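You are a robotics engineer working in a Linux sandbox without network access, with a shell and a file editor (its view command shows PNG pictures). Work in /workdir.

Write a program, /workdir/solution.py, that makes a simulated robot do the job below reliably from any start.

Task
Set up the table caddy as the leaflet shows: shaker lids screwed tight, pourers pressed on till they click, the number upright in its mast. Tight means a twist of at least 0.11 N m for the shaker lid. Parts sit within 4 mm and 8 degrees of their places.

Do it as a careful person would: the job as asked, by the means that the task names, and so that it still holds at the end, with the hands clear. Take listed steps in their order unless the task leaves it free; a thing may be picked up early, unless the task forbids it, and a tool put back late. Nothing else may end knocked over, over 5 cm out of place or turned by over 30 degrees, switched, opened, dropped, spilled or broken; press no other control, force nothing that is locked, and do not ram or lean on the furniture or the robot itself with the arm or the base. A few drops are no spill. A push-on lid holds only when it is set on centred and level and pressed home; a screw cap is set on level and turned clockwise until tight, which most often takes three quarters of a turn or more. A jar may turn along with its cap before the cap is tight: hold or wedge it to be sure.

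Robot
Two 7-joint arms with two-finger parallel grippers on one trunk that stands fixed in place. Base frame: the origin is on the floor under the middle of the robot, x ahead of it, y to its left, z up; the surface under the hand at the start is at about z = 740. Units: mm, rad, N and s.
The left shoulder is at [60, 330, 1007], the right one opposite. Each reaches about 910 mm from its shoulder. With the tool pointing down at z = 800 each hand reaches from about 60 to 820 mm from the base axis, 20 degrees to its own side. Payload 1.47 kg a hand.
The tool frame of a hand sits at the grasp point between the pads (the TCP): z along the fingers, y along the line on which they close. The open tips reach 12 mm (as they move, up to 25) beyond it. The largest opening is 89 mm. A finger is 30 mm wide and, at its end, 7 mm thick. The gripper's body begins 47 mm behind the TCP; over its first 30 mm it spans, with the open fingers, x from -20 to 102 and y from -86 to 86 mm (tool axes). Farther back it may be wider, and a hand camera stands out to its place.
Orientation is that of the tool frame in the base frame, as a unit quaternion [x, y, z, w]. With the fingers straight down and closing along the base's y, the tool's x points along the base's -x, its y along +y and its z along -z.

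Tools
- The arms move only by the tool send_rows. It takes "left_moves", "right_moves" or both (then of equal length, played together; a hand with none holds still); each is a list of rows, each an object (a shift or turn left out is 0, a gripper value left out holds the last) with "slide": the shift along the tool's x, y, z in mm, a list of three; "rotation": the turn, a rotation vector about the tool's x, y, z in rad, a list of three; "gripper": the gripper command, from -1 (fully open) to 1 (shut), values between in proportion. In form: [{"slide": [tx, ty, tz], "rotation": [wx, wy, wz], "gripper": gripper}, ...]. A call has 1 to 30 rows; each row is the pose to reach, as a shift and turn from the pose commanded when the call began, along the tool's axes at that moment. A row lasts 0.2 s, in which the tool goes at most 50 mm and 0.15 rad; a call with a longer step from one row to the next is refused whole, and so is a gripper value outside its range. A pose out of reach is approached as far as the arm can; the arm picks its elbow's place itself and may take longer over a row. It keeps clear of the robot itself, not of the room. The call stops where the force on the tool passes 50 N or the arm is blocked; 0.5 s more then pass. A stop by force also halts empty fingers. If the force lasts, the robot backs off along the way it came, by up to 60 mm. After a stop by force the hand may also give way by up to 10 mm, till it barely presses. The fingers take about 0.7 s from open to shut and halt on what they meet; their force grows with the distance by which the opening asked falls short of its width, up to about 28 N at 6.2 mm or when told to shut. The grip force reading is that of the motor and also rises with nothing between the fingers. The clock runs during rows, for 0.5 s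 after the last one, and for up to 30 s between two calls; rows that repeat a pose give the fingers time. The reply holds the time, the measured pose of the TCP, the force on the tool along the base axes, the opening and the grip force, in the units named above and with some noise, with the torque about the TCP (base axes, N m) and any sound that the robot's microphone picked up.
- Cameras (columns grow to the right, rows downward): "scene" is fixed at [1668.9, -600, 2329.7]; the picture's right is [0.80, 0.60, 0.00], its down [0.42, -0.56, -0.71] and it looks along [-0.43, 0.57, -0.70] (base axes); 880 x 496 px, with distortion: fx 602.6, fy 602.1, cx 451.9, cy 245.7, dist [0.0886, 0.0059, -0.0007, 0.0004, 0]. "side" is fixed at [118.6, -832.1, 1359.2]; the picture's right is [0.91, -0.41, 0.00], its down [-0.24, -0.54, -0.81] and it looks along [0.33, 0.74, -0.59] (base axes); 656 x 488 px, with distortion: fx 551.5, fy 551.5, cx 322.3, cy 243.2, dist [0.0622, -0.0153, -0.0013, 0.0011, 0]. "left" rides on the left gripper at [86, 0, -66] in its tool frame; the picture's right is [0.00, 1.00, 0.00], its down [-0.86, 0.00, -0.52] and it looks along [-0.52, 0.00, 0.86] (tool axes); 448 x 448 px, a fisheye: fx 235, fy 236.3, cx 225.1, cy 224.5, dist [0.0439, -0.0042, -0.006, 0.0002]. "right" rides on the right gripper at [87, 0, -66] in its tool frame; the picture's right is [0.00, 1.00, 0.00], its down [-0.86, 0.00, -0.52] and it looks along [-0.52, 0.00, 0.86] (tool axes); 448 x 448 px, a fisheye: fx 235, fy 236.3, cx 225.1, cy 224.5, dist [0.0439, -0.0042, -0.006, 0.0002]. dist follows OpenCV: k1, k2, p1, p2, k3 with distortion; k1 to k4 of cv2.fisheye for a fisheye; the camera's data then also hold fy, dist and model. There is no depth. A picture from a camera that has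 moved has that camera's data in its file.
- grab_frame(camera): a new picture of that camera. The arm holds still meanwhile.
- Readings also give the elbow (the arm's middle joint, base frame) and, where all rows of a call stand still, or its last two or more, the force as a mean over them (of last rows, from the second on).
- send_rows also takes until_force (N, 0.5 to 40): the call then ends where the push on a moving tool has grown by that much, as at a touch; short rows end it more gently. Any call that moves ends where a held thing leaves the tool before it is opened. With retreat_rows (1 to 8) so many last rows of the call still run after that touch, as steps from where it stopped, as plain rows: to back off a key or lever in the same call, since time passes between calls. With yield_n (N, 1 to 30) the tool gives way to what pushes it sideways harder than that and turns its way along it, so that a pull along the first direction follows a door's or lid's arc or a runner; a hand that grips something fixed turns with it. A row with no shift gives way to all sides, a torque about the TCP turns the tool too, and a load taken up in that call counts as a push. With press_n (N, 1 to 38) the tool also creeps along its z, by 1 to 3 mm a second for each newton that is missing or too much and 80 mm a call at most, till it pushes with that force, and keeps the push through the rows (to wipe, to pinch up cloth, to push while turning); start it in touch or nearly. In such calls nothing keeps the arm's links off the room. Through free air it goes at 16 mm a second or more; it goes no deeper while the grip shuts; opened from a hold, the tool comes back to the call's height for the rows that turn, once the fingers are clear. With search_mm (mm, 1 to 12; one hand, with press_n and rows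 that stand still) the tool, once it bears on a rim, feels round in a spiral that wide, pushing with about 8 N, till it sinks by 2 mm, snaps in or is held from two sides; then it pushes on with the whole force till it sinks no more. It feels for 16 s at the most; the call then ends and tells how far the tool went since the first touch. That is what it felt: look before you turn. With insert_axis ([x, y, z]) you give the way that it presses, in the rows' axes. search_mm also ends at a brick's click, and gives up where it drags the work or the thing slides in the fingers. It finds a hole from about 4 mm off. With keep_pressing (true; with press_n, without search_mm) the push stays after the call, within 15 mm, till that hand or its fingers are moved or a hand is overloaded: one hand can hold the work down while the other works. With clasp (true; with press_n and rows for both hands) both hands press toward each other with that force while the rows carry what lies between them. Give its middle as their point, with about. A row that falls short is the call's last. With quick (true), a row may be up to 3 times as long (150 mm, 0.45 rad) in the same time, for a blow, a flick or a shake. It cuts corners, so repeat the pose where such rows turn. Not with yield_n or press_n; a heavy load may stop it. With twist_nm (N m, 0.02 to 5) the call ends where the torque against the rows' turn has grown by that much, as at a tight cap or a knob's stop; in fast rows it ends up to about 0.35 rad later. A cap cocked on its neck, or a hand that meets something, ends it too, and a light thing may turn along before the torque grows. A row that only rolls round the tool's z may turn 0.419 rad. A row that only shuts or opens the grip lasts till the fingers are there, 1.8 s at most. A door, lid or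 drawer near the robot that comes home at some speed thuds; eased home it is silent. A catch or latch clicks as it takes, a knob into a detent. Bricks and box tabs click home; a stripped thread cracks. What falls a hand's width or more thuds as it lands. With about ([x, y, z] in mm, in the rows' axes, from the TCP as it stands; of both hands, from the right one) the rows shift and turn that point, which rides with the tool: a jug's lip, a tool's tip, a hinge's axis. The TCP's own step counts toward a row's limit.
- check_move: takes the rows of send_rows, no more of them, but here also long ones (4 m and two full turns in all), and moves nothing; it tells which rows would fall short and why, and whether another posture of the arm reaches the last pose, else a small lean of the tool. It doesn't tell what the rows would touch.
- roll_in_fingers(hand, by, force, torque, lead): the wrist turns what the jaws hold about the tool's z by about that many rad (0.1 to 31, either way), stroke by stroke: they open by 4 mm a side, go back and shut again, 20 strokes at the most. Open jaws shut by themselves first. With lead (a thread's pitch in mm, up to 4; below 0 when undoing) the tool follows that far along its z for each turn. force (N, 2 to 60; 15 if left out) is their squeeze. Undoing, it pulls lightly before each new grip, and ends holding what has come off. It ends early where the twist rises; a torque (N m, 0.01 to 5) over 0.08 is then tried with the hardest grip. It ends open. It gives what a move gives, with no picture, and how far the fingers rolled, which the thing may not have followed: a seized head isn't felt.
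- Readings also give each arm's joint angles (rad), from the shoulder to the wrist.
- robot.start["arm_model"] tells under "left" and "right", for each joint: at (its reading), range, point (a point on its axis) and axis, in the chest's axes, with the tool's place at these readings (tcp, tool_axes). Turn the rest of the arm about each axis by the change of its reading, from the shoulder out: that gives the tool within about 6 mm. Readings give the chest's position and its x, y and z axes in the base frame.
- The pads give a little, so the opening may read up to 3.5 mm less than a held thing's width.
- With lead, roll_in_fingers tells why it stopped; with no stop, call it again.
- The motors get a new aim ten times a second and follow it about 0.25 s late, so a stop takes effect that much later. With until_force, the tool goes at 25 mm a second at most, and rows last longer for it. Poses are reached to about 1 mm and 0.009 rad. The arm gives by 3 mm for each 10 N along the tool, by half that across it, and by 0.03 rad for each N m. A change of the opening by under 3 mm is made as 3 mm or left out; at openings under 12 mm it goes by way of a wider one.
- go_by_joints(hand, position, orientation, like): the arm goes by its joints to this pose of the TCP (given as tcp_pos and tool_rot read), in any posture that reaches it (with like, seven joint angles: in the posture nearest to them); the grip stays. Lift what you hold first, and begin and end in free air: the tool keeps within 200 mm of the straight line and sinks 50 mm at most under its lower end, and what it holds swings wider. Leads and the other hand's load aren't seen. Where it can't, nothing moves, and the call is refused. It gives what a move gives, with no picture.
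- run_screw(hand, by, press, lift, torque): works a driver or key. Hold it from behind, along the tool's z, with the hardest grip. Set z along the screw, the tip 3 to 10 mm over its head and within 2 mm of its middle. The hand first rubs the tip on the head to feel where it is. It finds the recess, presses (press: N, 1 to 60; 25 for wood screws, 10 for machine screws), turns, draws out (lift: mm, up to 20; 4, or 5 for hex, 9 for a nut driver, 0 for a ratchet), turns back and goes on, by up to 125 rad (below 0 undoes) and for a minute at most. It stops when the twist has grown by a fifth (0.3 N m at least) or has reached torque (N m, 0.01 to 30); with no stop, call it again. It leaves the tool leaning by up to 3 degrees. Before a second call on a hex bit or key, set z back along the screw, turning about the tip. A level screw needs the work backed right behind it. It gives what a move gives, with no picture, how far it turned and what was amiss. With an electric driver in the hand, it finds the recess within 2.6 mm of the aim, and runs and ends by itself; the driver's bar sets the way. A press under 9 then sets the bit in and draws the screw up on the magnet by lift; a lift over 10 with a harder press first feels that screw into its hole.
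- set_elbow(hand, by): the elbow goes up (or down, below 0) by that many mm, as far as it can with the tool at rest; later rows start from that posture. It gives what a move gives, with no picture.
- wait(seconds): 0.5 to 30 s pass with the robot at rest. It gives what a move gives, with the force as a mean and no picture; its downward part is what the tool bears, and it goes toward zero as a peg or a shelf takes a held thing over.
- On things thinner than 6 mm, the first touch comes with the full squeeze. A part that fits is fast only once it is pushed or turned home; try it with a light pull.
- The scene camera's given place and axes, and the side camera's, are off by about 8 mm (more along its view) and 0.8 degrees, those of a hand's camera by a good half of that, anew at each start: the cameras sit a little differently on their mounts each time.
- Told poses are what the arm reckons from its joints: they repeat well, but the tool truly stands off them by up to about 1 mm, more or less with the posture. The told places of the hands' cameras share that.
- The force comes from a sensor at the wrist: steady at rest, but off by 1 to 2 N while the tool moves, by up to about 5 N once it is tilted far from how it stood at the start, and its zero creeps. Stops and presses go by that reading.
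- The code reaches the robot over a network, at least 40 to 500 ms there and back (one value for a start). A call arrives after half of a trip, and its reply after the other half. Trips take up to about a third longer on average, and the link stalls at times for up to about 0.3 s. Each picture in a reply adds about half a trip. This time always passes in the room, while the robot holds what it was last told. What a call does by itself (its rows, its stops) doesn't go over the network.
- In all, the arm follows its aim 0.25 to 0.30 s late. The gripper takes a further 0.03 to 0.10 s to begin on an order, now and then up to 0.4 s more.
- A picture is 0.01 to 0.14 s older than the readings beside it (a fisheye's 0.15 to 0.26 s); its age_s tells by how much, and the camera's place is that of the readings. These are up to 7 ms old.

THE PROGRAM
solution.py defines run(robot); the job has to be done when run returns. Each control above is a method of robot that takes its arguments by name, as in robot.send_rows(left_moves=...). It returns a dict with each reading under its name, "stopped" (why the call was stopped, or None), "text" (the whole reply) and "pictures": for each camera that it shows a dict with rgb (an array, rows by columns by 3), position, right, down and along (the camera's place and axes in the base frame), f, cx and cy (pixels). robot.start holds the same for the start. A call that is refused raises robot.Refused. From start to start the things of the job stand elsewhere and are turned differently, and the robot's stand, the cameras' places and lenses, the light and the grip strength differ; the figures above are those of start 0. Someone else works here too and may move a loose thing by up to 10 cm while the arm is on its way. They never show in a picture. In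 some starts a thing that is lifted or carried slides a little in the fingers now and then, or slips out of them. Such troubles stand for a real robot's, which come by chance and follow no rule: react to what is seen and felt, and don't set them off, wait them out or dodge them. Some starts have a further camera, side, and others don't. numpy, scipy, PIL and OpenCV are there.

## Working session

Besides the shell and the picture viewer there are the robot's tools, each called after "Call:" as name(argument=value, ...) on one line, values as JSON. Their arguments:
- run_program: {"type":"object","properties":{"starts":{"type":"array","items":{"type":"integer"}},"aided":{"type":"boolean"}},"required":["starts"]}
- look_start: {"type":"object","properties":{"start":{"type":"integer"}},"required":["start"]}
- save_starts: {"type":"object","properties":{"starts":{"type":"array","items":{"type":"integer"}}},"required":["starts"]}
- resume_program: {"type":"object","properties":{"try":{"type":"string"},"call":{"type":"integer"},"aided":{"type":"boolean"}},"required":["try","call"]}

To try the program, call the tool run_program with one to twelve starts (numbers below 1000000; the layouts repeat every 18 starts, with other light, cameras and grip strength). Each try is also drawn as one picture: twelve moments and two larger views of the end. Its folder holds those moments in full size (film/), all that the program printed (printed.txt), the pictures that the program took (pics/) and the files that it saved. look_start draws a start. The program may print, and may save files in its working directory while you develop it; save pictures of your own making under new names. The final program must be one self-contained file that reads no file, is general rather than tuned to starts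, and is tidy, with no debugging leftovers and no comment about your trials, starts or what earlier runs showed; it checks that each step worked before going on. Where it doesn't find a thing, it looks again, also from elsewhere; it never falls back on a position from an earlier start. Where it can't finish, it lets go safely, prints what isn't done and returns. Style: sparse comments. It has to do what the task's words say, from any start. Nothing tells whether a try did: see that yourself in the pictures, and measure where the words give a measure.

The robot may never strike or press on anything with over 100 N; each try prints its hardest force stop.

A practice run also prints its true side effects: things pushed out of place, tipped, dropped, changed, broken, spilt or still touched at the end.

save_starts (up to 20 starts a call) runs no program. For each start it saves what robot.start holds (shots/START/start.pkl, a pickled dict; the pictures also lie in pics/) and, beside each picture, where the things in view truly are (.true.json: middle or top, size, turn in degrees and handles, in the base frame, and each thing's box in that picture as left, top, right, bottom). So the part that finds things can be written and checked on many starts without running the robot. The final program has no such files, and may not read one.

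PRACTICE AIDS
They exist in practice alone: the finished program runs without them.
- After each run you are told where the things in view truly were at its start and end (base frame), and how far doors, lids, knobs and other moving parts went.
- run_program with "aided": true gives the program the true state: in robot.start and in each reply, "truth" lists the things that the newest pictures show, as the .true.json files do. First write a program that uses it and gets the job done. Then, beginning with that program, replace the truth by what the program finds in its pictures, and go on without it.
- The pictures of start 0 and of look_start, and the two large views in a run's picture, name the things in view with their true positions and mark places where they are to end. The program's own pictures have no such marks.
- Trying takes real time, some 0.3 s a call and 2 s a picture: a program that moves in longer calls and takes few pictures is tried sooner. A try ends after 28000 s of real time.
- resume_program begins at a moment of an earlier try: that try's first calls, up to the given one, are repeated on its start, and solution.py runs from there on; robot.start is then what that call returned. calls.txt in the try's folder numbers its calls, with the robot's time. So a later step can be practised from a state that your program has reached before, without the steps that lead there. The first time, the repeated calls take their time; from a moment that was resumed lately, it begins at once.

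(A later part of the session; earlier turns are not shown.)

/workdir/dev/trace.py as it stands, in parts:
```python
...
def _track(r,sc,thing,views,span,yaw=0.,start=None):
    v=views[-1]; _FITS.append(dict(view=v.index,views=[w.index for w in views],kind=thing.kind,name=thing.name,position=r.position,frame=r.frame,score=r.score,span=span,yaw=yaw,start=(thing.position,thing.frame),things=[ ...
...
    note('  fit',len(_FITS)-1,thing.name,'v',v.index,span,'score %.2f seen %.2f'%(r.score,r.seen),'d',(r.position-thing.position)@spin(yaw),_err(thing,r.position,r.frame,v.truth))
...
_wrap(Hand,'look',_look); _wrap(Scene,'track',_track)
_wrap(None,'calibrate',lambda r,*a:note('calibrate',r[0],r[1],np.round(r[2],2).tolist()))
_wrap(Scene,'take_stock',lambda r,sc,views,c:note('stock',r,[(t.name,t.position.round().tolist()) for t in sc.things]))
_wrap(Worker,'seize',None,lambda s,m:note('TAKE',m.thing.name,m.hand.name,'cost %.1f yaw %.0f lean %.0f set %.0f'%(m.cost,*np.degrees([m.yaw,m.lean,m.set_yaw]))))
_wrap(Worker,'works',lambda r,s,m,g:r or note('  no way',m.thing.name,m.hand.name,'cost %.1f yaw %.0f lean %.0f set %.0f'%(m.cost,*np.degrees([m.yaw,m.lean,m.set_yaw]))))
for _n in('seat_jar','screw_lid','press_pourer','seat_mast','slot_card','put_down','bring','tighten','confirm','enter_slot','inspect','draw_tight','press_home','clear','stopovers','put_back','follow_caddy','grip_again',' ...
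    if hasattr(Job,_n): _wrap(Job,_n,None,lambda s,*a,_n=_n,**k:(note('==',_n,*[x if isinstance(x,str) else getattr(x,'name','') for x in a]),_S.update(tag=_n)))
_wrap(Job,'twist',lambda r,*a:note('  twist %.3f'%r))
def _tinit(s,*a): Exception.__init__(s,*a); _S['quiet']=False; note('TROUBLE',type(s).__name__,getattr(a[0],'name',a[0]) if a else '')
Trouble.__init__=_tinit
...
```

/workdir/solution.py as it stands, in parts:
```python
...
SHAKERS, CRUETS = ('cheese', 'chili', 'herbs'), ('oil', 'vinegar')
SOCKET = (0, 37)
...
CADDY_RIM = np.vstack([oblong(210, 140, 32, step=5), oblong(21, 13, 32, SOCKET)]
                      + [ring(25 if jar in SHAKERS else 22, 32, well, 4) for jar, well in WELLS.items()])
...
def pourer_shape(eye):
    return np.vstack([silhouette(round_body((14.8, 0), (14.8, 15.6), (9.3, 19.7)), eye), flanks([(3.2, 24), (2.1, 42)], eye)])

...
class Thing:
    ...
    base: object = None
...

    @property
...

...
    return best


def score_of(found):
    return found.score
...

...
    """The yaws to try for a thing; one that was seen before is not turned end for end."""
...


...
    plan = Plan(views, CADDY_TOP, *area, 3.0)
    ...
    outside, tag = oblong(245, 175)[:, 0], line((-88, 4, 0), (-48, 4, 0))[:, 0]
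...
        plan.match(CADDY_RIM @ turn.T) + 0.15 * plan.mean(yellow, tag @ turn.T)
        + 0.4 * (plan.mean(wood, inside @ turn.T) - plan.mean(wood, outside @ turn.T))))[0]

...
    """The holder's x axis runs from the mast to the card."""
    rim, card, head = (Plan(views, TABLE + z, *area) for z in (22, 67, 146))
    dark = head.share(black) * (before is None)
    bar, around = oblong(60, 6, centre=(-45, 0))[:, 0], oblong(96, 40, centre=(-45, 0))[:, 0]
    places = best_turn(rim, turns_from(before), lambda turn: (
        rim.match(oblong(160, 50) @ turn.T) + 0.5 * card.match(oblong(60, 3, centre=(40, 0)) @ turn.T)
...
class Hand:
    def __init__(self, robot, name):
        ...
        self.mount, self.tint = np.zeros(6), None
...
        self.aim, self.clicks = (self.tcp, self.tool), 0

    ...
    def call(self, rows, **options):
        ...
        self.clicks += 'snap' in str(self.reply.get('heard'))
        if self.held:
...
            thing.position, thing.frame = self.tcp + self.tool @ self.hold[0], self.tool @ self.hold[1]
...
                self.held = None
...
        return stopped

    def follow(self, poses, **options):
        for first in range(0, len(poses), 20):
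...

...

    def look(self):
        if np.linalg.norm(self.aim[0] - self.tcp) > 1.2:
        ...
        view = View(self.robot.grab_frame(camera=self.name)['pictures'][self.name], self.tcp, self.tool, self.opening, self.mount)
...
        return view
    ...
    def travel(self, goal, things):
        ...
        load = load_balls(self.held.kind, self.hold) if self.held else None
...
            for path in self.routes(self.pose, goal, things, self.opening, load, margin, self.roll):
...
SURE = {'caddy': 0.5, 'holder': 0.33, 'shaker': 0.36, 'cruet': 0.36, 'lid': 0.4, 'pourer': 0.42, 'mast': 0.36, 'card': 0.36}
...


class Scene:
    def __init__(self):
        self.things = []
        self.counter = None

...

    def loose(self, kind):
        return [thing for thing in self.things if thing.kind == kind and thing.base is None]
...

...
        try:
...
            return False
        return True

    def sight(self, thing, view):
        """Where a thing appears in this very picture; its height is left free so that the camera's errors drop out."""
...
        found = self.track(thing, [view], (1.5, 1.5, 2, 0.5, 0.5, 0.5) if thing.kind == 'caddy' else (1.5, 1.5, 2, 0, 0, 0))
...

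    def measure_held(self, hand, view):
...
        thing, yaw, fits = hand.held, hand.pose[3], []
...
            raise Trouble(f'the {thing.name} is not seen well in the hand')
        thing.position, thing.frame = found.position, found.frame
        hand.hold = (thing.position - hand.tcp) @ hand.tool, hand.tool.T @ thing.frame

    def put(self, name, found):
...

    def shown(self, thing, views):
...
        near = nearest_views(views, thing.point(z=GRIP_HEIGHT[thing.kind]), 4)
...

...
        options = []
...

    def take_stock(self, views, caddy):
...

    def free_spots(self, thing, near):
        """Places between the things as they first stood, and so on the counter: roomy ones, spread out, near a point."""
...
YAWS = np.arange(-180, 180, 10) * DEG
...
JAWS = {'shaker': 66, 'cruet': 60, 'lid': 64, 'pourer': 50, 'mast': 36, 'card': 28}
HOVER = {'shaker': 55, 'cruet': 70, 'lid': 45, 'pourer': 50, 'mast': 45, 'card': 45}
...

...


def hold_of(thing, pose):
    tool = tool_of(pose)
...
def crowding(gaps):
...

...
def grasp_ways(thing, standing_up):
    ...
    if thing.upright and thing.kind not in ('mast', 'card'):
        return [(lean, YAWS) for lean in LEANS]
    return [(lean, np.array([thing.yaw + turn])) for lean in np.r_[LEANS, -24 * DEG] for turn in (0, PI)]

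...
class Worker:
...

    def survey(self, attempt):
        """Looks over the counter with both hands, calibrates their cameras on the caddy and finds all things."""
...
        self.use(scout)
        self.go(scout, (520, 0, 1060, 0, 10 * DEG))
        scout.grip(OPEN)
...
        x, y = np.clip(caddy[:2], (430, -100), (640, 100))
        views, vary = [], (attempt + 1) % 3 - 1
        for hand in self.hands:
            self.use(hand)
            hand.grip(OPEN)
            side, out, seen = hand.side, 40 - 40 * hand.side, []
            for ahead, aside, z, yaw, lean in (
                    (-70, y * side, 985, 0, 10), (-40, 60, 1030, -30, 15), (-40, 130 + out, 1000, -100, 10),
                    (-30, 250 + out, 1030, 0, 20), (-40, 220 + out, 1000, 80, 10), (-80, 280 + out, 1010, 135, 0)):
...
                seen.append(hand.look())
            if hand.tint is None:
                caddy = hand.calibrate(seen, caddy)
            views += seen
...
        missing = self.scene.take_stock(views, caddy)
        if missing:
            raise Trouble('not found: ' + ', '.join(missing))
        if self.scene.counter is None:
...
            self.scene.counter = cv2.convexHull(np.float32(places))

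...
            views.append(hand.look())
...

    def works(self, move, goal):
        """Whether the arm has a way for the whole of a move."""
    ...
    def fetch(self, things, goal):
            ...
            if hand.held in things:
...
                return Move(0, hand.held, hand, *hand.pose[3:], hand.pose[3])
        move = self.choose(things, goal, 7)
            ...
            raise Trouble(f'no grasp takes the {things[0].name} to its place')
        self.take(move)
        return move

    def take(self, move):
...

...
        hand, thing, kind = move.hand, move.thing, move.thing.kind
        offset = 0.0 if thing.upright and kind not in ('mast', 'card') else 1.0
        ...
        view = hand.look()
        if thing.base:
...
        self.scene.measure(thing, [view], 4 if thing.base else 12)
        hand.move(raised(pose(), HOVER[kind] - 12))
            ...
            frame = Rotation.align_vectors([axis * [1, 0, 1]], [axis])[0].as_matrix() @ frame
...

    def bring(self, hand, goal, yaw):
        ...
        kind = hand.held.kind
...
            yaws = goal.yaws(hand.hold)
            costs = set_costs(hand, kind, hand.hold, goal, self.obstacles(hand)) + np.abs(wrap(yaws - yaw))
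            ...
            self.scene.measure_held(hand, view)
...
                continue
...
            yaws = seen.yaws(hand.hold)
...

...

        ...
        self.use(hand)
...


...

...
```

```bash
cd /workdir && rm -rf src_v2 && cp -r src src_v2 && cd dev && cat > /tmp/e.py <<'EOF'
from ed import *
# models
rep(MO,"flanks([(2.6, 24), (1.9, 42)], eye)","flanks([(3.2, 24), (2.1, 42)], eye)")
rep(MO,"round_body((14.8, 0), (14.8, 16), (10, 20))","round_body((14.8, 0), (14.8, 15.6), (9.3, 19.7))")
rep(MO,"    fast: bool = False\n","    closed: bool = False\n")
rep(MO,"SOCKET = (0, 37)\n","""SOCKET = (0, 37)
# Where a part can sit: on what, and where its foot then is.
SEATS = {**{jar: {'caddy': (*well, 8)} for jar, well in WELLS.items()},
         'lid': dict.fromkeys(SHAKERS, (0, 0, 62)), 'pourer': dict.fromkeys(CRUETS, (0, 0, 94)),
         'mast': {'holder': (-45, 0, 5), 'caddy': (*SOCKET, 8)}, 'card': {'holder': (40, 0, 5), 'mast': (0, 0, 128)}}
""")
rep(MO,"WELL_FLOOR = TABLE + 8\nHOLDER_FLOOR = TABLE + 5\n","")
# finding
sub(FD,'def fit_pourer','def score_of','''def fit_pourer(views, place, span):
    fits = [fit(views, pourer_shape, lying, [*place, turn * PI / 4], (span, span, PI / 8)) for turn in range(8)]
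    flat = fit(views, pourer_shape, lying, max(fits, key=score_of).values, (2, 2, 6 * DEG))
    past_tip = fit(views, lambda eye: flanks([(2.5, 50), (2.5, 75)], eye), lying, flat.values, (1.5, 1.5, DEG))
    flat.score += min(0.25 - past_tip.score, 0)
    best = max(flat, fit(views, pourer_shape, standing(TABLE), place, (span, span)), key=score_of)
    best.score += min(darkness(views, best.position + ring(7, 8)[:, 0] @ best.frame.T) - 0.6, 0)
    return best


''')
rep(FD,"def find_caddy(views, area):","def find_caddy(views, area, before=None):")
rep(FD,"return best_turn(plan, np.arange(0, 360, 3) * DEG, lambda turn: (\n        plan.match(CADDY_RIM","return best_turn(plan, turns_from(before), lambda turn: (\n        plan.match(CADDY_RIM")
rep(FD,"def find_holder(views, area, with_mast):","def find_holder(views, area, before=None):")
rep(FD,"head.share(black) * with_mast","head.share(black) * (before is None)")
rep(FD,"best_turn(rim, np.arange(0, 360, 4) * DEG, lambda","best_turn(rim, turns_from(before), lambda")
rep(FD,"def find_caddy","""def turns_from(before):
    \"\"\"The yaws to try for a thing; one that was seen before is not turned end for end.\"\"\"
    return before.yaw + np.arange(-90, 90, 3) * DEG if before else np.arange(0, 360, 3) * DEG


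def find_caddy""")
# hand
rep(H,"        self.held, self.hold = None, None\n","        self.held, self.hold, self.picked = None, None, None\n")
sub(H,"        if self.held:\n            thing, width","        return stopped\n\n    def follow",'''        if self.held:
            thing = self.held
            thing.position, thing.frame = self.tcp + self.tool @ self.hold[0], self.tool @ self.hold[1]
            if 'left the tool' in stopped:
                self.reply = self.robot.wait(seconds=1)
            if self.opening < 1:
                self.held = None
                raise Trouble(f'the {thing.name} slipped out of the hand')
''')
rep(H,"for margin in (22, 12) if self.held else (40, 22, 12):","for margin in 32 if self.held else 40, 22, 12:")
rep(H,"""        colours = view.counter_colours()
        view.balance(np.median(unit(colours), 0) if self.tint is None else self.tint)""","""        view.balance(np.median(unit(view.counter_colours()), 0) if self.tint is None else self.tint)""")
# scene
sub(S,"    def __getitem__","    def loose",'''    def get(self, name):
        return next((thing for thing in self.things if thing.name == name), None)

''')
sub(S,"    def measure_held","    def free_spots",'''    def measure_held(self, hand, view):
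        """Finds how the held thing has slid in the fingers; a long slide or a tilt has to fit clearly better."""
        thing, yaw, fits = hand.held, hand.pose[3], []
        in_depth = abs(unit(thing.position - view.eye)[2]) > 0.4
        for drop, tip in product((0, 14, 26), (0, 8)):
            start = replace(thing, position=thing.position - drop * UP)
            rough = self.track(thing, [view], (6 * in_depth, 0, 8, 0, tip, 0), yaw, start)
            found = self.track(thing, [view], (1.5 * in_depth, 2 * in_depth, 1.5, 0, tip / 4, 0), yaw, rough)
            fits.append(replace(found, score=found.score - 0.06 * bool(tip) - 0.04 * bool(drop)))
        found = max(fits, key=score_of)
        if found.score < SURE[thing.kind] - 0.06:
            raise Trouble(f'the {thing.name} is not seen well in the hand')
        thing.position, thing.frame = found.position, found.frame
        hand.hold = (thing.position - hand.tcp) @ hand.tool, hand.tool.T @ thing.frame

    def put(self, name, found):
        if not self.get(name):
            self.things.append(Thing(name, name, found.position, found.frame))
        self.shift(self.get(name), found.position, found.frame)

    def shown(self, thing, views):
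        """How well the pictures show a thing in its seat."""
        near = nearest_views(views, thing.point(z=GRIP_HEIGHT[thing.kind]), 4)
        turn = 0 if thing.kind in ('shaker', 'cruet', 'pourer') else 4
        return self.track(thing, near, (4, 4, 4 * (thing.kind == 'lid'), 0, 0, turn)).score

    def look_in_seats(self, name, kind, views):
        """Whether a part sits in one of the seats for it that are taken to be empty."""
        options = []
        for base, foot in SEATS[name].items():
            base = self.get(base)
            if base and name not in [thing.name for thing in self.on(base)]:
                thing = Thing(name, kind, base.point(*foot), base.frame, base)
                options.append((self.shown(thing, views), thing))
        score, thing = max(options, key=lambda option: option[0], default=(0, None))
        self.things += [thing] * int(score > SEATED)
        return score > SEATED

    def take_stock(self, views, caddy):
        """Finds all things anew; returns the names of those not found."""
        self.things = [thing for thing in self.things if thing.base or thing.kind not in PARTS]
        self.put('caddy', caddy)
        self.put('leaflet', find_leaflet(views, ((480, -400), (1000, 450))))
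        self.put('holder', find_holder(views, COUNTER, self.get('holder')))
        for thing in sorted(self.things, key=lambda thing: -thing.position[2]):
            if thing.base and not thing.base.closed and not self.on(thing) and self.shown(thing, views) < SEATED:
                self.things.remove(thing)
        missing = []
        for kind, names in PARTS.items():
            names = list(names)
            for thing in self.things:
                if thing.kind == kind:
                    names.remove(thing.name)
            if names and kind not in ('mast', 'card'):
                for name, found in find_loose(views, COUNTER, kind, self.taken()):
                    if name in names and found.score > 0.33:
                        names.remove(name)
                        self.things.append(Thing(name, kind, found.position, found.frame))
            missing += [name for name in names if not self.look_in_seats(name, kind, views)]
        return missing

''')
rep(S,"\n\n\nclass Scene","\nSEATED = 0.3\n\n\nclass Scene")
# plan
rep(P,"""    return np.where(gaps[..., :-1].min(-1) > 2.5, 8 * np.exp(-np.maximum(gaps[..., :-1], 0) / 6).sum(-1), np.inf)""",
"""    things, counter = gaps[..., :-1], gaps[..., -1]
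    return np.where((things.min(-1) > 2.5) & (counter > 0), 8 * np.exp(-np.maximum(things, 0) / 6).sum(-1), np.inf)""")
rep(P,"""    leans = np.array([0, 8, 16, 24, 32, -8, -16]) * DEG
""","")
rep(P,"for lean in leans]","for lean in LEANS]"); rep(P,"np.r_[leans, -24 * DEG]","np.r_[LEANS, -24 * DEG]")
rep(P,"JAWS = {","LEANS = np.array([0, 8, 16, 24, 32, -8, -16]) * DEG\nJAWS = {")
# worker
sub(M,"    def survey","    def works",'''    def survey(self, attempt):
        """Looks over the counter with both hands, calibrates their cameras on the caddy and finds all things."""
        scout, before = self.hands[0], self.scene.get('caddy')
        self.use(scout)
        self.go(scout, (520, 0, 1060, 0, 10 * DEG))
        scout.grip(OPEN)
        caddy = find_caddy([scout.look()], COUNTER, before)
        x, y = np.clip(caddy[:2], (430, -100), (640, 100))
        views, vary = [], (attempt + 1) % 3 - 1
        for hand in self.hands:
            self.use(hand)
            hand.grip(OPEN)
            side, out, seen = hand.side, 40 - 40 * hand.side, []
            for ahead, aside, z, yaw, lean in (
                    (-70, y * side, 985, 0, 10), (-40, 60, 1030, -30, 15), (-40, 130 + out, 1000, -100, 10),
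                    (-30, 250 + out, 1030, 0, 20), (-40, 220 + out, 1000, 80, 10), (-80, 280 + out, 1010, 135, 0)):
                yaw = (yaw - 15 * abs(vary)) * side
                self.go(hand, (x + ahead - 30 * abs(vary), (aside + 45 * vary) * side, z, yaw * DEG, lean * DEG))
                seen.append(hand.look())
            if hand.tint is None:
                caddy = hand.calibrate(seen, caddy)
            views += seen
        caddy = fit(views, caddy_shape, standing(TABLE), find_caddy(views, COUNTER, before), (6, 6, 3 * DEG))
        missing = self.scene.take_stock(views, caddy)
        if missing:
            raise Trouble('not found: ' + ', '.join(missing))
        if self.scene.counter is None:
            places = [thing.position[:2] for thing in self.scene.things if thing.kind != 'leaflet']
            self.scene.counter = cv2.convexHull(np.float32(places))

    def follow_caddy(self, hand):
        """Finds the caddy again after it was moved, without putting the load down."""
        caddy, views = self.scene.get('caddy'), []
        hand.line_to(raised(hand.pose, 100), 20)
        for aside in -50, 50:
            self.go(hand, (min(caddy.position[0] - 50, 520), caddy.position[1] + aside, 1000, 0, 10 * DEG))
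            views.append(hand.look())
        found = fit(views, caddy_shape, standing(TABLE), find_caddy(views, COUNTER, caddy), (6, 6, 3 * DEG))
        if found.score < SURE['caddy']:
            raise Lost(caddy)
        self.scene.put('caddy', found)

''')
rep(M,"""                self.use(hand)
                return Move(0,""","""                self.scene.measure_held(hand, hand.look())
                return Move(0,""")
rep(M,"""        self.take(move)
        return move

    def take(self, move):
""","""        self.take(move)
        return move

    def take(self, move):
        self.seize(move)
        move.thing.base = None
        move.hand.move(raised(move.hand.pose, 28), 12)

    def seize(self, move):
""")
rep(M,"""        hand.held, hand.hold, thing.base = thing, (grip * [1, 0, 1] - GRIP_HEIGHT[kind] * frame[:, 2], frame), None
        hand.move(raised(hand.pose, 28), 12)
""","""        hand.held, hand.picked = thing, hand.pose
        hand.hold = grip * [1, 0, 1] - GRIP_HEIGHT[kind] * frame[:, 2], frame
""")
rep(M,"""        if thing.base:
            self.scene.measure(thing.base, [view])
        self.scene.measure(thing, [view], 4 if thing.base else 12)""","""        if thing.base:
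            self.scene.measure(thing.base.base or thing.base, [view])
        self.scene.measure(thing, [view], 4 if thing.base else 12)""")
rep(M,"""            seen = goal
            if goal.base:
                if goal.base.base:
                    self.scene.measure(goal.base.base, [view])
                seen = replace(goal, base=self.scene.sight(goal.base, view))
""","""            if goal.base and not self.scene.still_there(self.scene.get('caddy'), view):
                self.follow_caddy(hand)
                continue
            seen = replace(goal, base=self.scene.sight(goal.base, view)) if goal.base else goal
""")
rep(S,"    def sight(","""    def still_there(self, thing, view):
        try:
            self.measure(thing, [view])
        except Lost:
            return False
        return True

    def sight(""")
rep(S,"self.measure(thing, [view], 12 if thing.kind == 'caddy' else 5)","self.measure(thing, [view], 5)")
rep(M,"for _ in range(4):\n            yaws","for _ in range(5):\n            yaws")
sub(M,"    def put_down",None,'''    def put_down(self, hand, goal, yaw):
        _, pose = self.bring(hand, goal, yaw)
        hand.line_to(raised(pose, -4), 2, until_force=3)
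        thing = self.let_go(hand, None)
        grip = thing.point(z=GRIP_HEIGHT[thing.kind])
        thing.position, thing.frame = (standing(TABLE) if thing.upright else lying)([*grip[:2], thing.yaw])
        self.scene.measure(thing, [hand.look()])

    def put_back(self, hand):
        """Sets the held thing down where it was picked up, by feel."""
        self.use(hand)
        self.go(hand, raised(hand.picked, 50))
        hand.line_to(raised(hand.picked, -3), 3, until_force=3)
        if hand.held.kind in ('mast', 'card') and hand.tcp[2] > hand.picked[2] + 8:
            hand.search()
        self.let_go(hand, None)
''')
rep(H,"    def look(self):",'''    def search(self):
        """Feels round for the hole on whose rim the held thing stands."""
        self.call([{}] * 3, press_n=6, search_mm=4, insert_axis=(-UP @ self.tool).tolist())

    def look(self):''')
# job
sub(J,"    def feel_in","    def stroke_range",'''    def goal(self, name, base, **manner):
        return Goal(SEATS[name][base], self.scene.get(base), **manner)

    def feel_in(self, hand, pose):
        """Lowers the held thing into a hole, feeling round for it if it lands on the rim."""
        if self.sink(hand, pose, 4, 4) > 5:
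            hand.search()
        return hand.tcp[2] - pose[2] < 5

    def confirm(self, hand, goal):
        """Lets go and checks in a picture that the thing sits in its place."""
        thing = self.let_go(hand, goal.base)
        thing.position, thing.frame = goal.place, goal.base.frame
        view = hand.look()
        self.scene.measure(self.scene.get('caddy'), [view], 6)
        if self.scene.shown(thing, [view]) < SEATED:
            raise Trouble(f'the {thing.name} does not sit in its place')

    def insert(self, things, goal):
        move = self.fetch(things, goal)
        hand, caddy = move.hand, self.scene.get('caddy')
        for _ in range(4):
            _, pose = self.bring(hand, goal, move.set_yaw)
            if self.feel_in(hand, pose) and self.scene.still_there(caddy, hand.look()):
                return self.confirm(hand, goal)
            hand.move(raised(pose, goal.rise), 8)
        raise Trouble(f'the {move.thing.name} does not go in')

    def seat_jar(self, name):
        self.insert([self.scene.get(name)], self.goal(name, 'caddy', rise=36))

    def seat_mast(self, name):
        self.insert([self.scene.get(name)], self.goal(name, 'caddy', turns=(0, PI), rise=36))

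    def screw_lid(self, name):
        goal = self.goal('lid', name, rise=22, back=40, sweep=6)
        hand, seen = self.grip_again(goal) if self.scene.on(goal.base) else self.set_lid_on(goal)
        self.tighten(hand, seen)
        goal.base.closed = True
        self.confirm(hand, goal)

    def set_lid_on(self, goal):
        move = self.fetch(self.scene.loose('lid'), goal)
        hand = move.hand
        for _ in range(4):
            seen, pose = self.bring(hand, goal, move.set_yaw)
            if 2 < self.sink(hand, pose, 4, 0, 1.5) < 9.5:
                return hand, seen
            hand.move(raised(pose, goal.rise), 8)
        raise Trouble('the lid does not sit on the neck')

    def grip_again(self, goal):
        """Grips a lid that is on its jar but not yet tight."""
        lid = self.scene.on(goal.base)[0]
        move = self.choose([lid], goal)
        if not move:
            raise Trouble('the lid is out of reach')
        self.seize(replace(move, yaw=move.set_yaw))
        self.scene.measure_held(move.hand, move.hand.look())
        goal.base.position = np.r_[lid.position[:2], goal.base.position[2]]
        return move.hand, goal

''')
rep(J,"self.obstacles(hand, self.scene[goal.base.name]))\n        here","self.obstacles(hand, self.scene.get(goal.base.name)))\n        here")
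sub(J,"    def tighten","    def twist",'''    def tighten(self, hand, goal):
        """Runs the lid down its thread stroke by stroke, then draws it tight."""
        lid, hold, yaw = hand.held, hand.hold, hand.pose[3]
        first, last = self.stroke_range(hand, goal)
        height, rest, snug = lid.position[2] - goal.place[2], None, False

        def helix(angle):
            return raised(goal.pose(hold, angle), max(height - PITCH * max(yaw - angle, 0) / (2 * PI), 0))

        for _ in range(18):
            hand.call([{'gripper': 1}] + hand.rows([raised(helix(yaw), -1.0 if snug else -2.5)] * 2))
            hand.held = lid
            if snug:
                twist = self.draw_tight(hand, goal, [helix(angle) for angle in np.arange(yaw, last, -3 * DEG)[:12]], rest)
                if twist > TIGHT:
                    if height > 4:
                        raise Trouble('the lid jams before it is down')
                    return
                snug = twist > 0.07
            else:
                stroke = [raised(helix(angle), -2.5) for angle in np.linspace(yaw, last, int((yaw - last) / 0.11) + 2)]
                snug = bool(hand.call(hand.rows(stroke[1:]), twist_nm=0.1)) or rest is not None and self.twist(hand, rest) > 0.07
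            here = hand.near(helix(last + 1))[3]
            height, yaw = height - PITCH * (yaw - here) / (2 * PI), here
            hand.held, lid.base, snug = None, self.scene.get(goal.base.name), snug or height < -0.5
            hand.grip(WIDTHS['lid'] + 13)
            if hand.follow([helix(angle) for angle in np.linspace(yaw, first, int((first - yaw) / 0.13) + 2)]):
                raise Trouble('the hand cannot turn back')
            yaw, rest = first, hand.wrench
        raise Trouble('the lid does not get tight')

''')
rep(J,"self.scene['caddy'].frame[:, 1]\n        others = self.obstacles(hand, self.scene[goal.base.name])","self.scene.get('caddy').frame[:, 1]\n        others = self.obstacles(hand, self.scene.get(goal.base.name))")
sub(J,"    def press_pourer","    def enter_slot",'''    def press_pourer(self, name):
        jar = self.scene.get(name)
        for hand in self.hands:
            hand.clicks = 0
        if not self.scene.on(jar):
            self.insert(self.scene.loose('pourer'), self.goal('pourer', name, rise=30))
        if not any(hand.clicks for hand in self.hands):
            self.press_home(self.scene.on(jar)[0])
        jar.closed = True

    def press_home(self, pourer):
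        """Presses on the cap with the fingertips on both sides of the spout, harder step by step, till it clicks."""
        options = []
        for hand, lean in product(self.hands, np.r_[LEANS, -32 * DEG, -42 * DEG]):
            poses = pressing(pourer, YAWS, lean)
            costs = pick_costs(hand, poses, 'card', self.scene.but(pourer, pourer.base)) + np.abs(wrap(YAWS - hand.pose[3])) / 5
            options.append((costs.min() + np.linalg.norm(hand.tcp - pourer.position) / 500, hand, YAWS[costs.argmin()], lean))
        _, hand, yaw, lean = min(options, key=lambda option: option[0])
        self.use(hand)
        hand.grip(JAWS['pourer'])
        self.go(hand, raised(pressing(pourer, yaw, lean), 45))
        view = hand.look()
        self.scene.measure(self.scene.get('caddy'), [view])
        self.scene.measure(pourer, [view], 5)
        hand.grip(13)
        pose, rest = pressing(pourer, yaw, lean), hand.force
        if abs(self.sink(hand, pose, 4, 4, 2) - 1) < 4.5:
            pose = start = hand.pose
            for _ in range(18):
                load = hand.force - rest
                pose = shifted(pose, np.clip(GIVE * (load - 48 * UP), -2.5, 2.5))
                if hand.clicks or load[2] > 41 or hand.tcp[2] < start[2] - 6 or hand.follow([pose]):
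                    break
        hand.move(raised(hand.pose, 45), 12)
        if not hand.clicks:
            raise Trouble('the pourer does not click')

    def slot_card(self, name):
        goal = self.goal(name, 'mast', turns=(0, PI), rise=32)
        move = self.fetch([self.scene.get(name)], goal)
        hand = move.hand
        for _ in range(4):
            seen, pose = self.bring(hand, goal, move.set_yaw)
            if self.enter_slot(hand, seen, pose) and self.sink(hand, pose, 4, 3, 1.0) < 3:
                return self.confirm(hand, goal)
            hand.move(raised(hand.pose, 22), 8)
        raise Trouble('the card does not go into the slot')

''')
rep(P,"def hold_of",'''def pressing(pourer, yaw, lean):
    """The tool's pose with the lowest edge of the fingertips across the top of a pourer's cap."""
    yaw, lean, edge = *np.broadcast_arrays(yaw, lean), [-15 * np.sign(lean), 0, fingertip(13)]
    return np.concatenate([pourer.point(z=19.7) - axes(yaw, lean) @ edge, yaw[..., None], lean[..., None]], -1)


def hold_of''')
rep(J,"closed = {thing.base.name for thing in self.scene.things if thing.fast and thing.base}","closed = {thing.name for thing in self.scene.things if thing.closed}")
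sub(J,"    def inspect","def run",'''    def inspect(self):
        """Checks from three sides that all parts sit in the caddy."""
        caddy = self.scene.get('caddy')
        hand = min(self.hands, key=lambda hand: np.linalg.norm(hand.tcp - caddy.position))
        self.use(hand)
        self.go(hand, (min(caddy.position[0] - 60, 540), caddy.position[1], 1020, 0, 10 * DEG))
        hand.grip(OPEN)
        views = []
        for aside, yaw in (-90, 40), (0, 0), (90, -40):
            self.go(hand, (min(caddy.position[0] - 60, 540), caddy.position[1] + aside, 1020, yaw * DEG, 10 * DEG))
            views.append(hand.look())
        self.scene.measure(caddy, views)
        for thing in self.scene.things:
            if thing.base and not self.scene.on(thing) and self.scene.shown(thing, views) < SEATED:
                thing.base.closed = False
                raise Lost(thing)

    def clear(self, keep=()):
        """Lifts both hands clear, after putting back what they hold unless it is of a kind to keep."""
        for hand in self.hands:
            if hand.held and hand.held.base:
                self.let_go(hand, hand.held.base)
            if hand.tcp[2] < 950:
                hand.line_to(raised(hand.pose, 45), 15)
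            if hand.held and hand.held.kind not in keep:
                self.put_back(hand)

    def attempt(self, action, *arguments):
        try:
            action(*arguments)
        except (Trouble, self.hands[0].robot.Refused) as trouble:
            print('Trouble:', trouble)
            return False
        return True

    def set_up(self, attempt):
        self.clear(keep=('mast', 'card'))
        if not any(hand.held for hand in self.hands):
            self.survey(attempt)
        for _, step, name in self.steps():
            step(name)
        self.inspect()

    def work(self):
        done = any(self.attempt(self.set_up, attempt) for attempt in range(ATTEMPTS))
        if not done:
            self.attempt(self.clear)
        for hand in self.hands:
            if hand.held:
                self.attempt(self.lay_down, hand)
            self.attempt(self.park, hand)
        if not done:
            print('Not done:', '; '.join([title for title, _, _ in self.steps()] + ['final check']))

    def lay_down(self, hand):
        """Lowers the held thing right where it is till it bears, and lets go."""
        hand.line_to(raised(hand.pose, TABLE - hand.tcp[2]), 5, until_force=3)
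        self.let_go(hand, None)


''')
rep(J,"PITCH = 4.0\n","ATTEMPTS = 8\nPITCH = 4.0\n")
rep(T,"lambda r,sc,views,c,h:","lambda r,sc,views,c:")
rep(T,"'press_home','recover','stopovers')","'press_home','clear','stopovers','put_back','follow_caddy','grip_again','lay_down')")
rep(T,"_wrap(Worker,'take',","_wrap(Worker,'seize',")
rep(T,"""    note('  fit',len(_FITS)-1""","""    if _S.get('quiet'): return
    note('  fit',len(_FITS)-1""")
rep(T,"_wrap(Hand,'look',_look)","""def _held(r,sc,hand,view):
    _S['quiet']=False; t=hand.held; F=_FITS[-12:]
    note('  HELD',len(_FITS)-11,t.name,'v',view.index,' '.join('%.2f'%f['score'] for f in F[1::2]),'d',(t.position-F[0]['start'][0])@spin(hand.pose[3]),_err(t,t.position,t.frame,view.truth))
_wrap(Scene,'measure_held',_held,lambda *a:_S.update(quiet=True))
_wrap(Hand,'look',_look)""")
rep(T,"Exception.__init__(s,*a);","Exception.__init__(s,*a); _S['quiet']=False;")
EOF
PYTHONPATH=.:$PYTHONPATH python3 /tmp/e.py && cd .. && grep -n "scene\[\|self\[\|\.add(\|HOLDER_FLOOR\|WELL_FLOOR\|\.fast" src/*.py; python3 dev/build.py && python3 -m pyflakes solution.py 2>&1 | head; sed -i 's/standing(HOLDER_FLOOR)/standing(745)/; s/find_holder(vs,AREA,True)/find_holder(vs,AREA)/' dev/t_all.py; cd dev; python3 t_all.py 0 1 2 4 5 6
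```

```text
python3.13: No module named pyflakes
 0 cad 0.4/0.78 hold 1.5 -0.1°/0.57 mast 1.4/0.64 card 0.1/0.49 leaf 2/0.58 | 0.65 0.63 0.60 (0.38) | 0.62 0.60 (0.00) | 0.73 0.70 0.69 (0.24) | 0.74 0.67 (0.30) 18s
 1 cad 1.2/0.74 hold 0.5 -0.4°/0.57 mast 0.6/0.66 card 0.5/0.52 leaf 3/0.57 | 0.60 0.57 0.53 (0.31) | 0.59 0.53 (0.00) | 0.74 0.71 0.52 (0.24) | 0.78 0.66 (0.32) 18s
 2 cad 0.7/0.66 hold 2.3 -0.2°/0.44 mast 2.1/0.57 card 2.8/0.41 leaf 4/0.47 | 0.59 0.56 0.48 (0.24) | 0.52 0.42 (0.00) | 0.63 0.52 0.52 (0.20) | 0.70 0.70 (0.28) 18s
 4 cad 0.9/0.74 hold 0.4 -0.3°/0.60 mast 0.7/0.63 card 0.9/0.47 leaf 1/0.60 | 0.64 0.62 0.52 (0.37) | 0.54 0.54 (0.00) | 0.71 0.71 0.68 (0.24) | 0.76 0.71 (0.29) 18s
 5 cad 0.6/0.78 hold 0.8 0.2°/0.56 mast 0.4/0.66 card 0.9/0.53 leaf 1/0.63 | 0.65 0.62 0.61 (0.40) | 0.60 0.58 (0.00) | 0.75 0.73 0.71 (0.26) | 0.74 0.65 (0.34) 18s
 6 cad 0.9/0.79 hold 1.1 0.0°/0.58 mast 0.5/0.64 card 0.9/0.49 leaf 1/0.65 | 0.64 0.62 0.61 (0.24) | 0.63 0.55 (0.00) | 0.73 0.72 0.68 (0.23) | 0.73 0.70 (0.30) 18s
```

```bash
cd /workdir; ls; wc -l src/*; cat src/10_base.py src/20_view.py src/25_fit.py
```

```text
dev
lm.py
mont.py
n.sh
notes.txt
pics
runs
shots
solution.py
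src
src_v1
src_v2
start0
tool_truth.py
v
   71 src/10_base.py
  141 src/20_view.py
   79 src/25_fit.py
  145 src/30_models.py
  177 src/35_find.py
  243 src/40_hand.py
  158 src/50_scene.py
  124 src/60_plan.py
  208 src/70_moves.py
  289 src/80_job.py
 1635 total
"""Sets up the table caddy: shakers, lids, cruets, pourers, mast and number card.

Lengths are in mm, angles in rad.  A tool pose is (x, y, z, yaw, lean): yaw is the way in which the
hand camera stands out and lean tips the fingers toward that side.  The jaws close level, unless a
sixth value banks the tool.
"""
from dataclasses import dataclass, field, replace
from itertools import product

import cv2
import numpy as np
from scipy import ndimage
from scipy.optimize import least_squares
from scipy.spatial.transform import Rotation

PI = np.pi
DEG = PI / 180
TABLE = 740.0
OPEN = 88.8
UP = np.array([0.0, 0.0, 1.0])


class Trouble(Exception):
    """A step did not work out and may be tried again."""


class Lost(Trouble):
    def __init__(self, thing):
        super().__init__(f'the {thing.name} is not where it was')


def wrap(angle, period=2 * PI):
    return (angle + period / 2) % period - period / 2


def heading(yaw):
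    return np.stack([np.cos(yaw), np.sin(yaw), np.zeros_like(yaw)], -1)


def axes(yaw, lean=0.0, bank=0.0):
    """Tool axes as columns; works on arrays too."""
    yaw, lean, bank = (np.asarray(angle, float)[..., None] for angle in np.broadcast_arrays(yaw, lean, bank))
    ahead, right = heading(yaw[..., 0]), heading(yaw[..., 0] - PI / 2)
    right, up = np.cos(bank) * right - np.sin(bank) * UP, np.cos(bank) * UP + np.sin(bank) * right
    return np.stack([np.cos(lean) * ahead + np.sin(lean) * up, right, np.sin(lean) * ahead - np.cos(lean) * up], -1)


def tool_of(poses):
    return axes(*np.moveaxis(poses[..., 3:], -1, 0))


def angles_of(tool):
    return np.array([np.arctan2(tool[0, 1], -tool[1, 1]), np.arctan2(tool[2, 0], -tool[2, 2]), -np.arcsin(tool[2, 1])])


def spin(yaw):
    return np.stack([heading(yaw), heading(yaw + PI / 2), UP], -1)


def shifted(pose, shift):
    return np.concatenate([pose[..., :3] + shift, pose[..., 3:]], -1)


def raised(pose, by):
    return shifted(pose, by * UP)


def canted(pose, pivot, way, angle):
    """The pose tipped about a pivot toward a level direction."""
    turn = Rotation.from_rotvec(np.cross(UP, way) * angle).as_matrix()
    return np.r_[pivot + turn @ (pose[:3] - pivot), angles_of(turn @ tool_of(pose))]


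# ---------------------------------------------------------------- pictures

def fingertip(opening):
    return np.sqrt(55 ** 2 - (opening / 2 - 9) ** 2) - 30


def finger_prisms(opening):
    """Corners of the convex pieces of both fingers, in tool axes."""
    pad = [(0, 0), (7.5, 0), (7.5, -38), (0, -38)]
    back = [(7, -12), (13, -12), (22, -42), (0, -52), (0, -38)]
    link = [(0, -45), (22, -38), (42, -54), (42, -76), (-12, -76)]
    return [np.array([(x, side * (opening / 2 + y), fingertip(opening) + z) for y, z in piece for x in (-15, 15)])
            for piece in (pad, back, link) for side in (-1, 1)]


class View:
    """A picture of a hand's fisheye, with the geometry to measure in it."""

    def __init__(self, picture, tcp, tool, opening, mount):
        self.rgb = picture['rgb'].astype(np.float32)
        self.white = np.ones(3, np.float32)
        self.tcp, self.tool = tcp, tool
        frame = np.array([picture['right'], picture['down'], picture['along']], float).T
        self.told = np.array(picture['position'], float), Rotation.from_matrix(frame).as_matrix()
        self.focal = np.array([picture['f'], picture['fy']])
        self.centre = np.array([picture['cx'], picture['cy']])
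        self.dist = np.array(picture['dist'])
        self.correct(mount)
        self.free = np.zeros(self.rgb.shape[:2], np.uint8)
        cv2.circle(self.free, tuple(self.centre.astype(int).tolist()), 236, 1, -1)
        self.free[:3] = self.free[:, :3] = self.free[:, -3:] = self.free[352:] = 0
        for corners in finger_prisms(opening):
            hull = cv2.convexHull(self.project(tcp + corners @ tool.T).astype(np.int32))
            cv2.fillConvexPoly(self.free, hull, 0)
            cv2.polylines(self.free, [hull], True, 0, 18)

    def correct(self, mount):
        """Applies the camera's mounting error: a shift in mm and a turn in hundredths of a rad."""
        place, frame = self.told
        self.eye = place + frame @ mount[:3]
        self.frame = frame @ Rotation.from_rotvec(mount[3:] / 100).as_matrix()

    def project(self, points):
        q = (points - self.eye) @ self.frame
        off = np.hypot(q[..., 0], q[..., 1]) + 1e-9
        angle = np.minimum(np.arctan2(off, q[..., 2]), 1.45)
        bent = angle * np.polyval(np.r_[self.dist[::-1], 1], angle ** 2)
        return q[..., :2] * (bent / off)[..., None] * self.focal + self.centre

    def read(self, pixels):
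        """Colours at these pixels, with the counter as white, and whether the gripper leaves them free."""
        grid = pixels.reshape(-1, pixels.shape[-2], 2).astype(np.float32)
        colour = cv2.remap(self.rgb, grid, None, cv2.INTER_CUBIC) / self.white
        free = cv2.remap(self.free, grid, None, cv2.INTER_NEAREST) > 0
        return np.maximum(colour, 0).reshape(*pixels.shape[:-1], 3), free.reshape(pixels.shape[:-1])

    def colours(self, points):
        return self.read(self.project(points))

    def counter_colours(self):
        x, y = np.meshgrid(*[np.arange(-240, 241, 12.0) + middle for middle in self.eye[:2] - 50 * self.tool[:2, 0]])
        colour, free = self.colours(np.dstack([x, y, np.full_like(x, TABLE)]))
        colour = colour[free] * self.white if free.any() else self.rgb.reshape(-1, 3)
        low, high = np.percentile(colour.sum(1), (50, 85))
        return colour[(colour.sum(1) >= low) & (colour.sum(1) <= high)]

    def balance(self, tint):
        self.white = (tint * np.median(self.counter_colours() / tint)).astype(np.float32)


def ring(radius, z=0.0, centre=(0, 0), step=3.0):
    """Points and tangents of a level circle."""
    angle = np.linspace(0, 2 * PI, max(12, int(2 * PI * radius / step)), endpoint=False)
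    return np.stack([np.array([*centre, z]) + radius * heading(angle), heading(angle + PI / 2)], 1)


def line(start, end, step=3.0):
    start, end = np.array(start, float), np.array(end, float)
    length = np.linalg.norm(end - start)
    count = max(2, int(length / step))
    points = start + np.outer((np.arange(count) + 0.5) / count, end - start)
    return np.stack([points, np.tile((end - start) / length, (count, 1))], 1)


def oblong(length, width, z=0.0, centre=(0, 0), step=3.0):
    corners = [(centre[0] + a * length / 2, centre[1] + b * width / 2, z)
               for a, b in ((1, 1), (-1, 1), (-1, -1), (1, -1))]
    return np.vstack([line(a, b, step) for a, b in zip(corners, corners[1:] + corners[:1])])


def placed(edges, position, frame):
    return edges @ frame.T + np.array([position, np.zeros(3)])


class Plan:
    """The pictures laid over each other on a level plane; what lies in that plane stays sharp."""

    def __init__(self, views, z, low, high, step=2.0):
        self.z, self.step = z, step
        x, y = np.meshgrid(np.arange(low[0], high[0], step), np.arange(low[1], high[1], step))
        self.points = np.dstack([x, y, np.full_like(x, z)])
        colours, edges, weights = [], 0, []
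        for view in views:
            colour, free = view.colours(self.points)
            rise = np.maximum(view.eye[2] - z, 1) / np.linalg.norm(self.points - view.eye, axis=2)
            weight = ndimage.minimum_filter(free, 5) * np.clip((rise - 0.45) / 0.35, 0, 1)
            smooth = cv2.GaussianBlur(np.log(colour + 0.15), (0, 0), 0.8)
            slope = np.gradient(smooth, axis=1) + 1j * np.gradient(smooth, axis=0)
            edges = edges + weight * (slope ** 2).sum(2) / ((np.abs(slope) ** 2).sum(2) + 0.05 ** 2)
            colours.append(colour)
            weights.append(weight)
        self.colours, self.weights = np.array(colours), np.array(weights, np.float32)
        self.edges = edges / (self.weights.sum(0) + 0.5)

    def share(self, test):
        """For each cell, the share of the pictures in which its colour passes the test."""
        return (test(self.colours) * self.weights).sum(0) / (self.weights.sum(0) + 0.3)

    def stamp(self, points, values):
        size = int(np.abs(points[:, :2]).max() / self.step) + 2
        cells = np.round(points[:, :2] / self.step).astype(int) + size
        kernel = np.zeros((2 * size + 1, 2 * size + 1), np.float32)
        np.add.at(kernel, (cells[:, 1], cells[:, 0]), values / len(points))
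        return kernel

    def mean(self, layer, points, values=1.0):
        return cv2.filter2D(layer.astype(np.float32), -1, self.stamp(points, values), borderType=cv2.BORDER_CONSTANT)

    def match(self, edges):
        """How well the edges in the plane follow this outline, for each place of it."""
        way = -(edges[:, 1, 0] + 1j * edges[:, 1, 1]) ** 2
        return self.mean(self.edges.real, edges[:, 0], way.real) + self.mean(self.edges.imag, edges[:, 0], way.imag)

    def peaks(self, score, count, apart):
        score = score.copy()
        for _ in range(count):
            cell = np.unravel_index(np.argmax(score), score.shape)
            yield cell, score[cell]
            score[np.linalg.norm(self.points - self.points[cell], axis=2) < apart] = -np.inf


# ---------------------------------------------------------------- fitting outlines to pictures

class Trace:
    """The contrast across each point of an outline, within so many pixels of where it is expected."""

    STEP = 0.5

    def __init__(self, view, edges, reach, hidden=None):
        self.at = view.project(edges[:, 0])
        along = view.project(edges[:, 0] + edges[:, 1]) - self.at
        along /= np.linalg.norm(along, axis=1, keepdims=True) + 1e-9
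        self.normal = along[:, ::-1] * [1, -1]
        self.offsets = np.arange(-reach, reach + 0.1, self.STEP)
        across = self.at[:, None] + self.offsets[:, None] * self.normal[:, None]
        colour, free = view.read(np.array([across + side * along[:, None] for side in (-1.5, 0, 1.5)]))
        colour = colour.mean(0)
        slope = ndimage.gaussian_filter1d(colour, 1.5, axis=1, order=1, mode='nearest') / self.STEP
        level = ndimage.gaussian_filter1d(colour.mean(2), 5, axis=1, mode='nearest') + 0.15
        self.size = np.linalg.norm(slope, axis=2)
        self.free = free[1] & ~hidden(edges[:, 0], view)[:, None] if hidden else free[1]
        self.strength = self.free * self.size / (self.size + 0.07 * level)
        self.seen = self.free[:, len(self.offsets) // 2]

    def support(self, shifts):
        """Sum of the contrast met when the points are shifted by so many pixels (points by trials)."""
        ridge = self.strength - 0.6 * ndimage.uniform_filter1d(self.strength, 13, axis=1, mode='nearest')
        cells = np.clip(np.rint((shifts - self.offsets[0]) / self.STEP).astype(int), 0, len(self.offsets) - 1)
        return np.take_along_axis(np.where(self.free, ridge, 0.1), cells, 1).sum(0)

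    def nearest(self, within):
        """Offset and weight of the best edge near each point."""
        left, here, right = self.size[:, :-2], self.size[:, 1:-1], self.size[:, 2:]
        nearness = np.clip(1 - (self.offsets[1:-1] / within) ** 2, 0, 1)
        merit = (here > left) * (here >= right) * self.strength[:, 1:-1] * nearness
        rows, best = np.arange(len(merit)), merit.argmax(1)
        left, here, right = left[rows, best], here[rows, best], right[rows, best]
        fraction = np.clip(0.5 * (left - right) / np.minimum(left - 2 * here + right, -1e-9), -1, 1)
        return self.offsets[best + 1] + fraction * self.STEP, merit[rows, best] ** 2


@dataclass
class Fit:
    values: np.ndarray
    score: float
    seen: float
    position: np.ndarray
    frame: np.ndarray


def fit(views, shape, pose, start, span, hidden=None):
    """Moves a shape, standing at pose(values), onto the edges of the pictures, within start +- span."""
    values, span = np.array(start, float), np.array(span, float)

    def trace(reach=None):
        position, frame = pose(values)
        nudged = [pose(values + nudge) for nudge in np.diag(span / 100)]
        traces, slopes = [], []
        for view in views:
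            local = shape((view.eye - position) @ frame)
            edges = placed(local, position, frame)
            moved = np.stack([view.project(p + local[:, 0] @ f.T) - view.project(edges[:, 0]) for p, f in nudged], 2) * 100
            wide = reach or min(np.ceil(np.percentile(np.linalg.norm(moved, axis=1).sum(1), 90)) + 4, 70)
            traces.append(Trace(view, edges, wide, hidden))
            slopes.append(np.einsum('nik,ni->nk', moved, traces[-1].normal))
        return traces, slopes

    traces, slopes = trace()
    counts = np.clip(np.percentile(np.abs(np.vstack(slopes)), 85, axis=0) / 0.7, 1, 12000 ** (1 / len(span)) / 2)
    trials = np.stack(np.meshgrid(*[np.linspace(-1, 1, 2 * int(n) + 1) for n in counts]), -1).reshape(-1, len(span))
    values += span * trials[np.argmax(sum(t.support(s @ trials.T) for t, s in zip(traces, slopes)))]
    for within in (3.0, 2.0, 1.5, 1.5):
        traces, slopes = trace(6)
        offsets, weights = np.hstack([t.nearest(within) for t in traces])
        slope = np.vstack(slopes)
        values += span * np.linalg.solve(slope.T * weights @ slope + 2 * np.eye(len(span)), slope.T * weights @ offsets)
    seen = np.hstack([t.seen for t in traces])
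    return Fit(values, np.sqrt(weights).sum() / max(seen.sum(), 15), seen.mean() * len(views), *pose(values))
```

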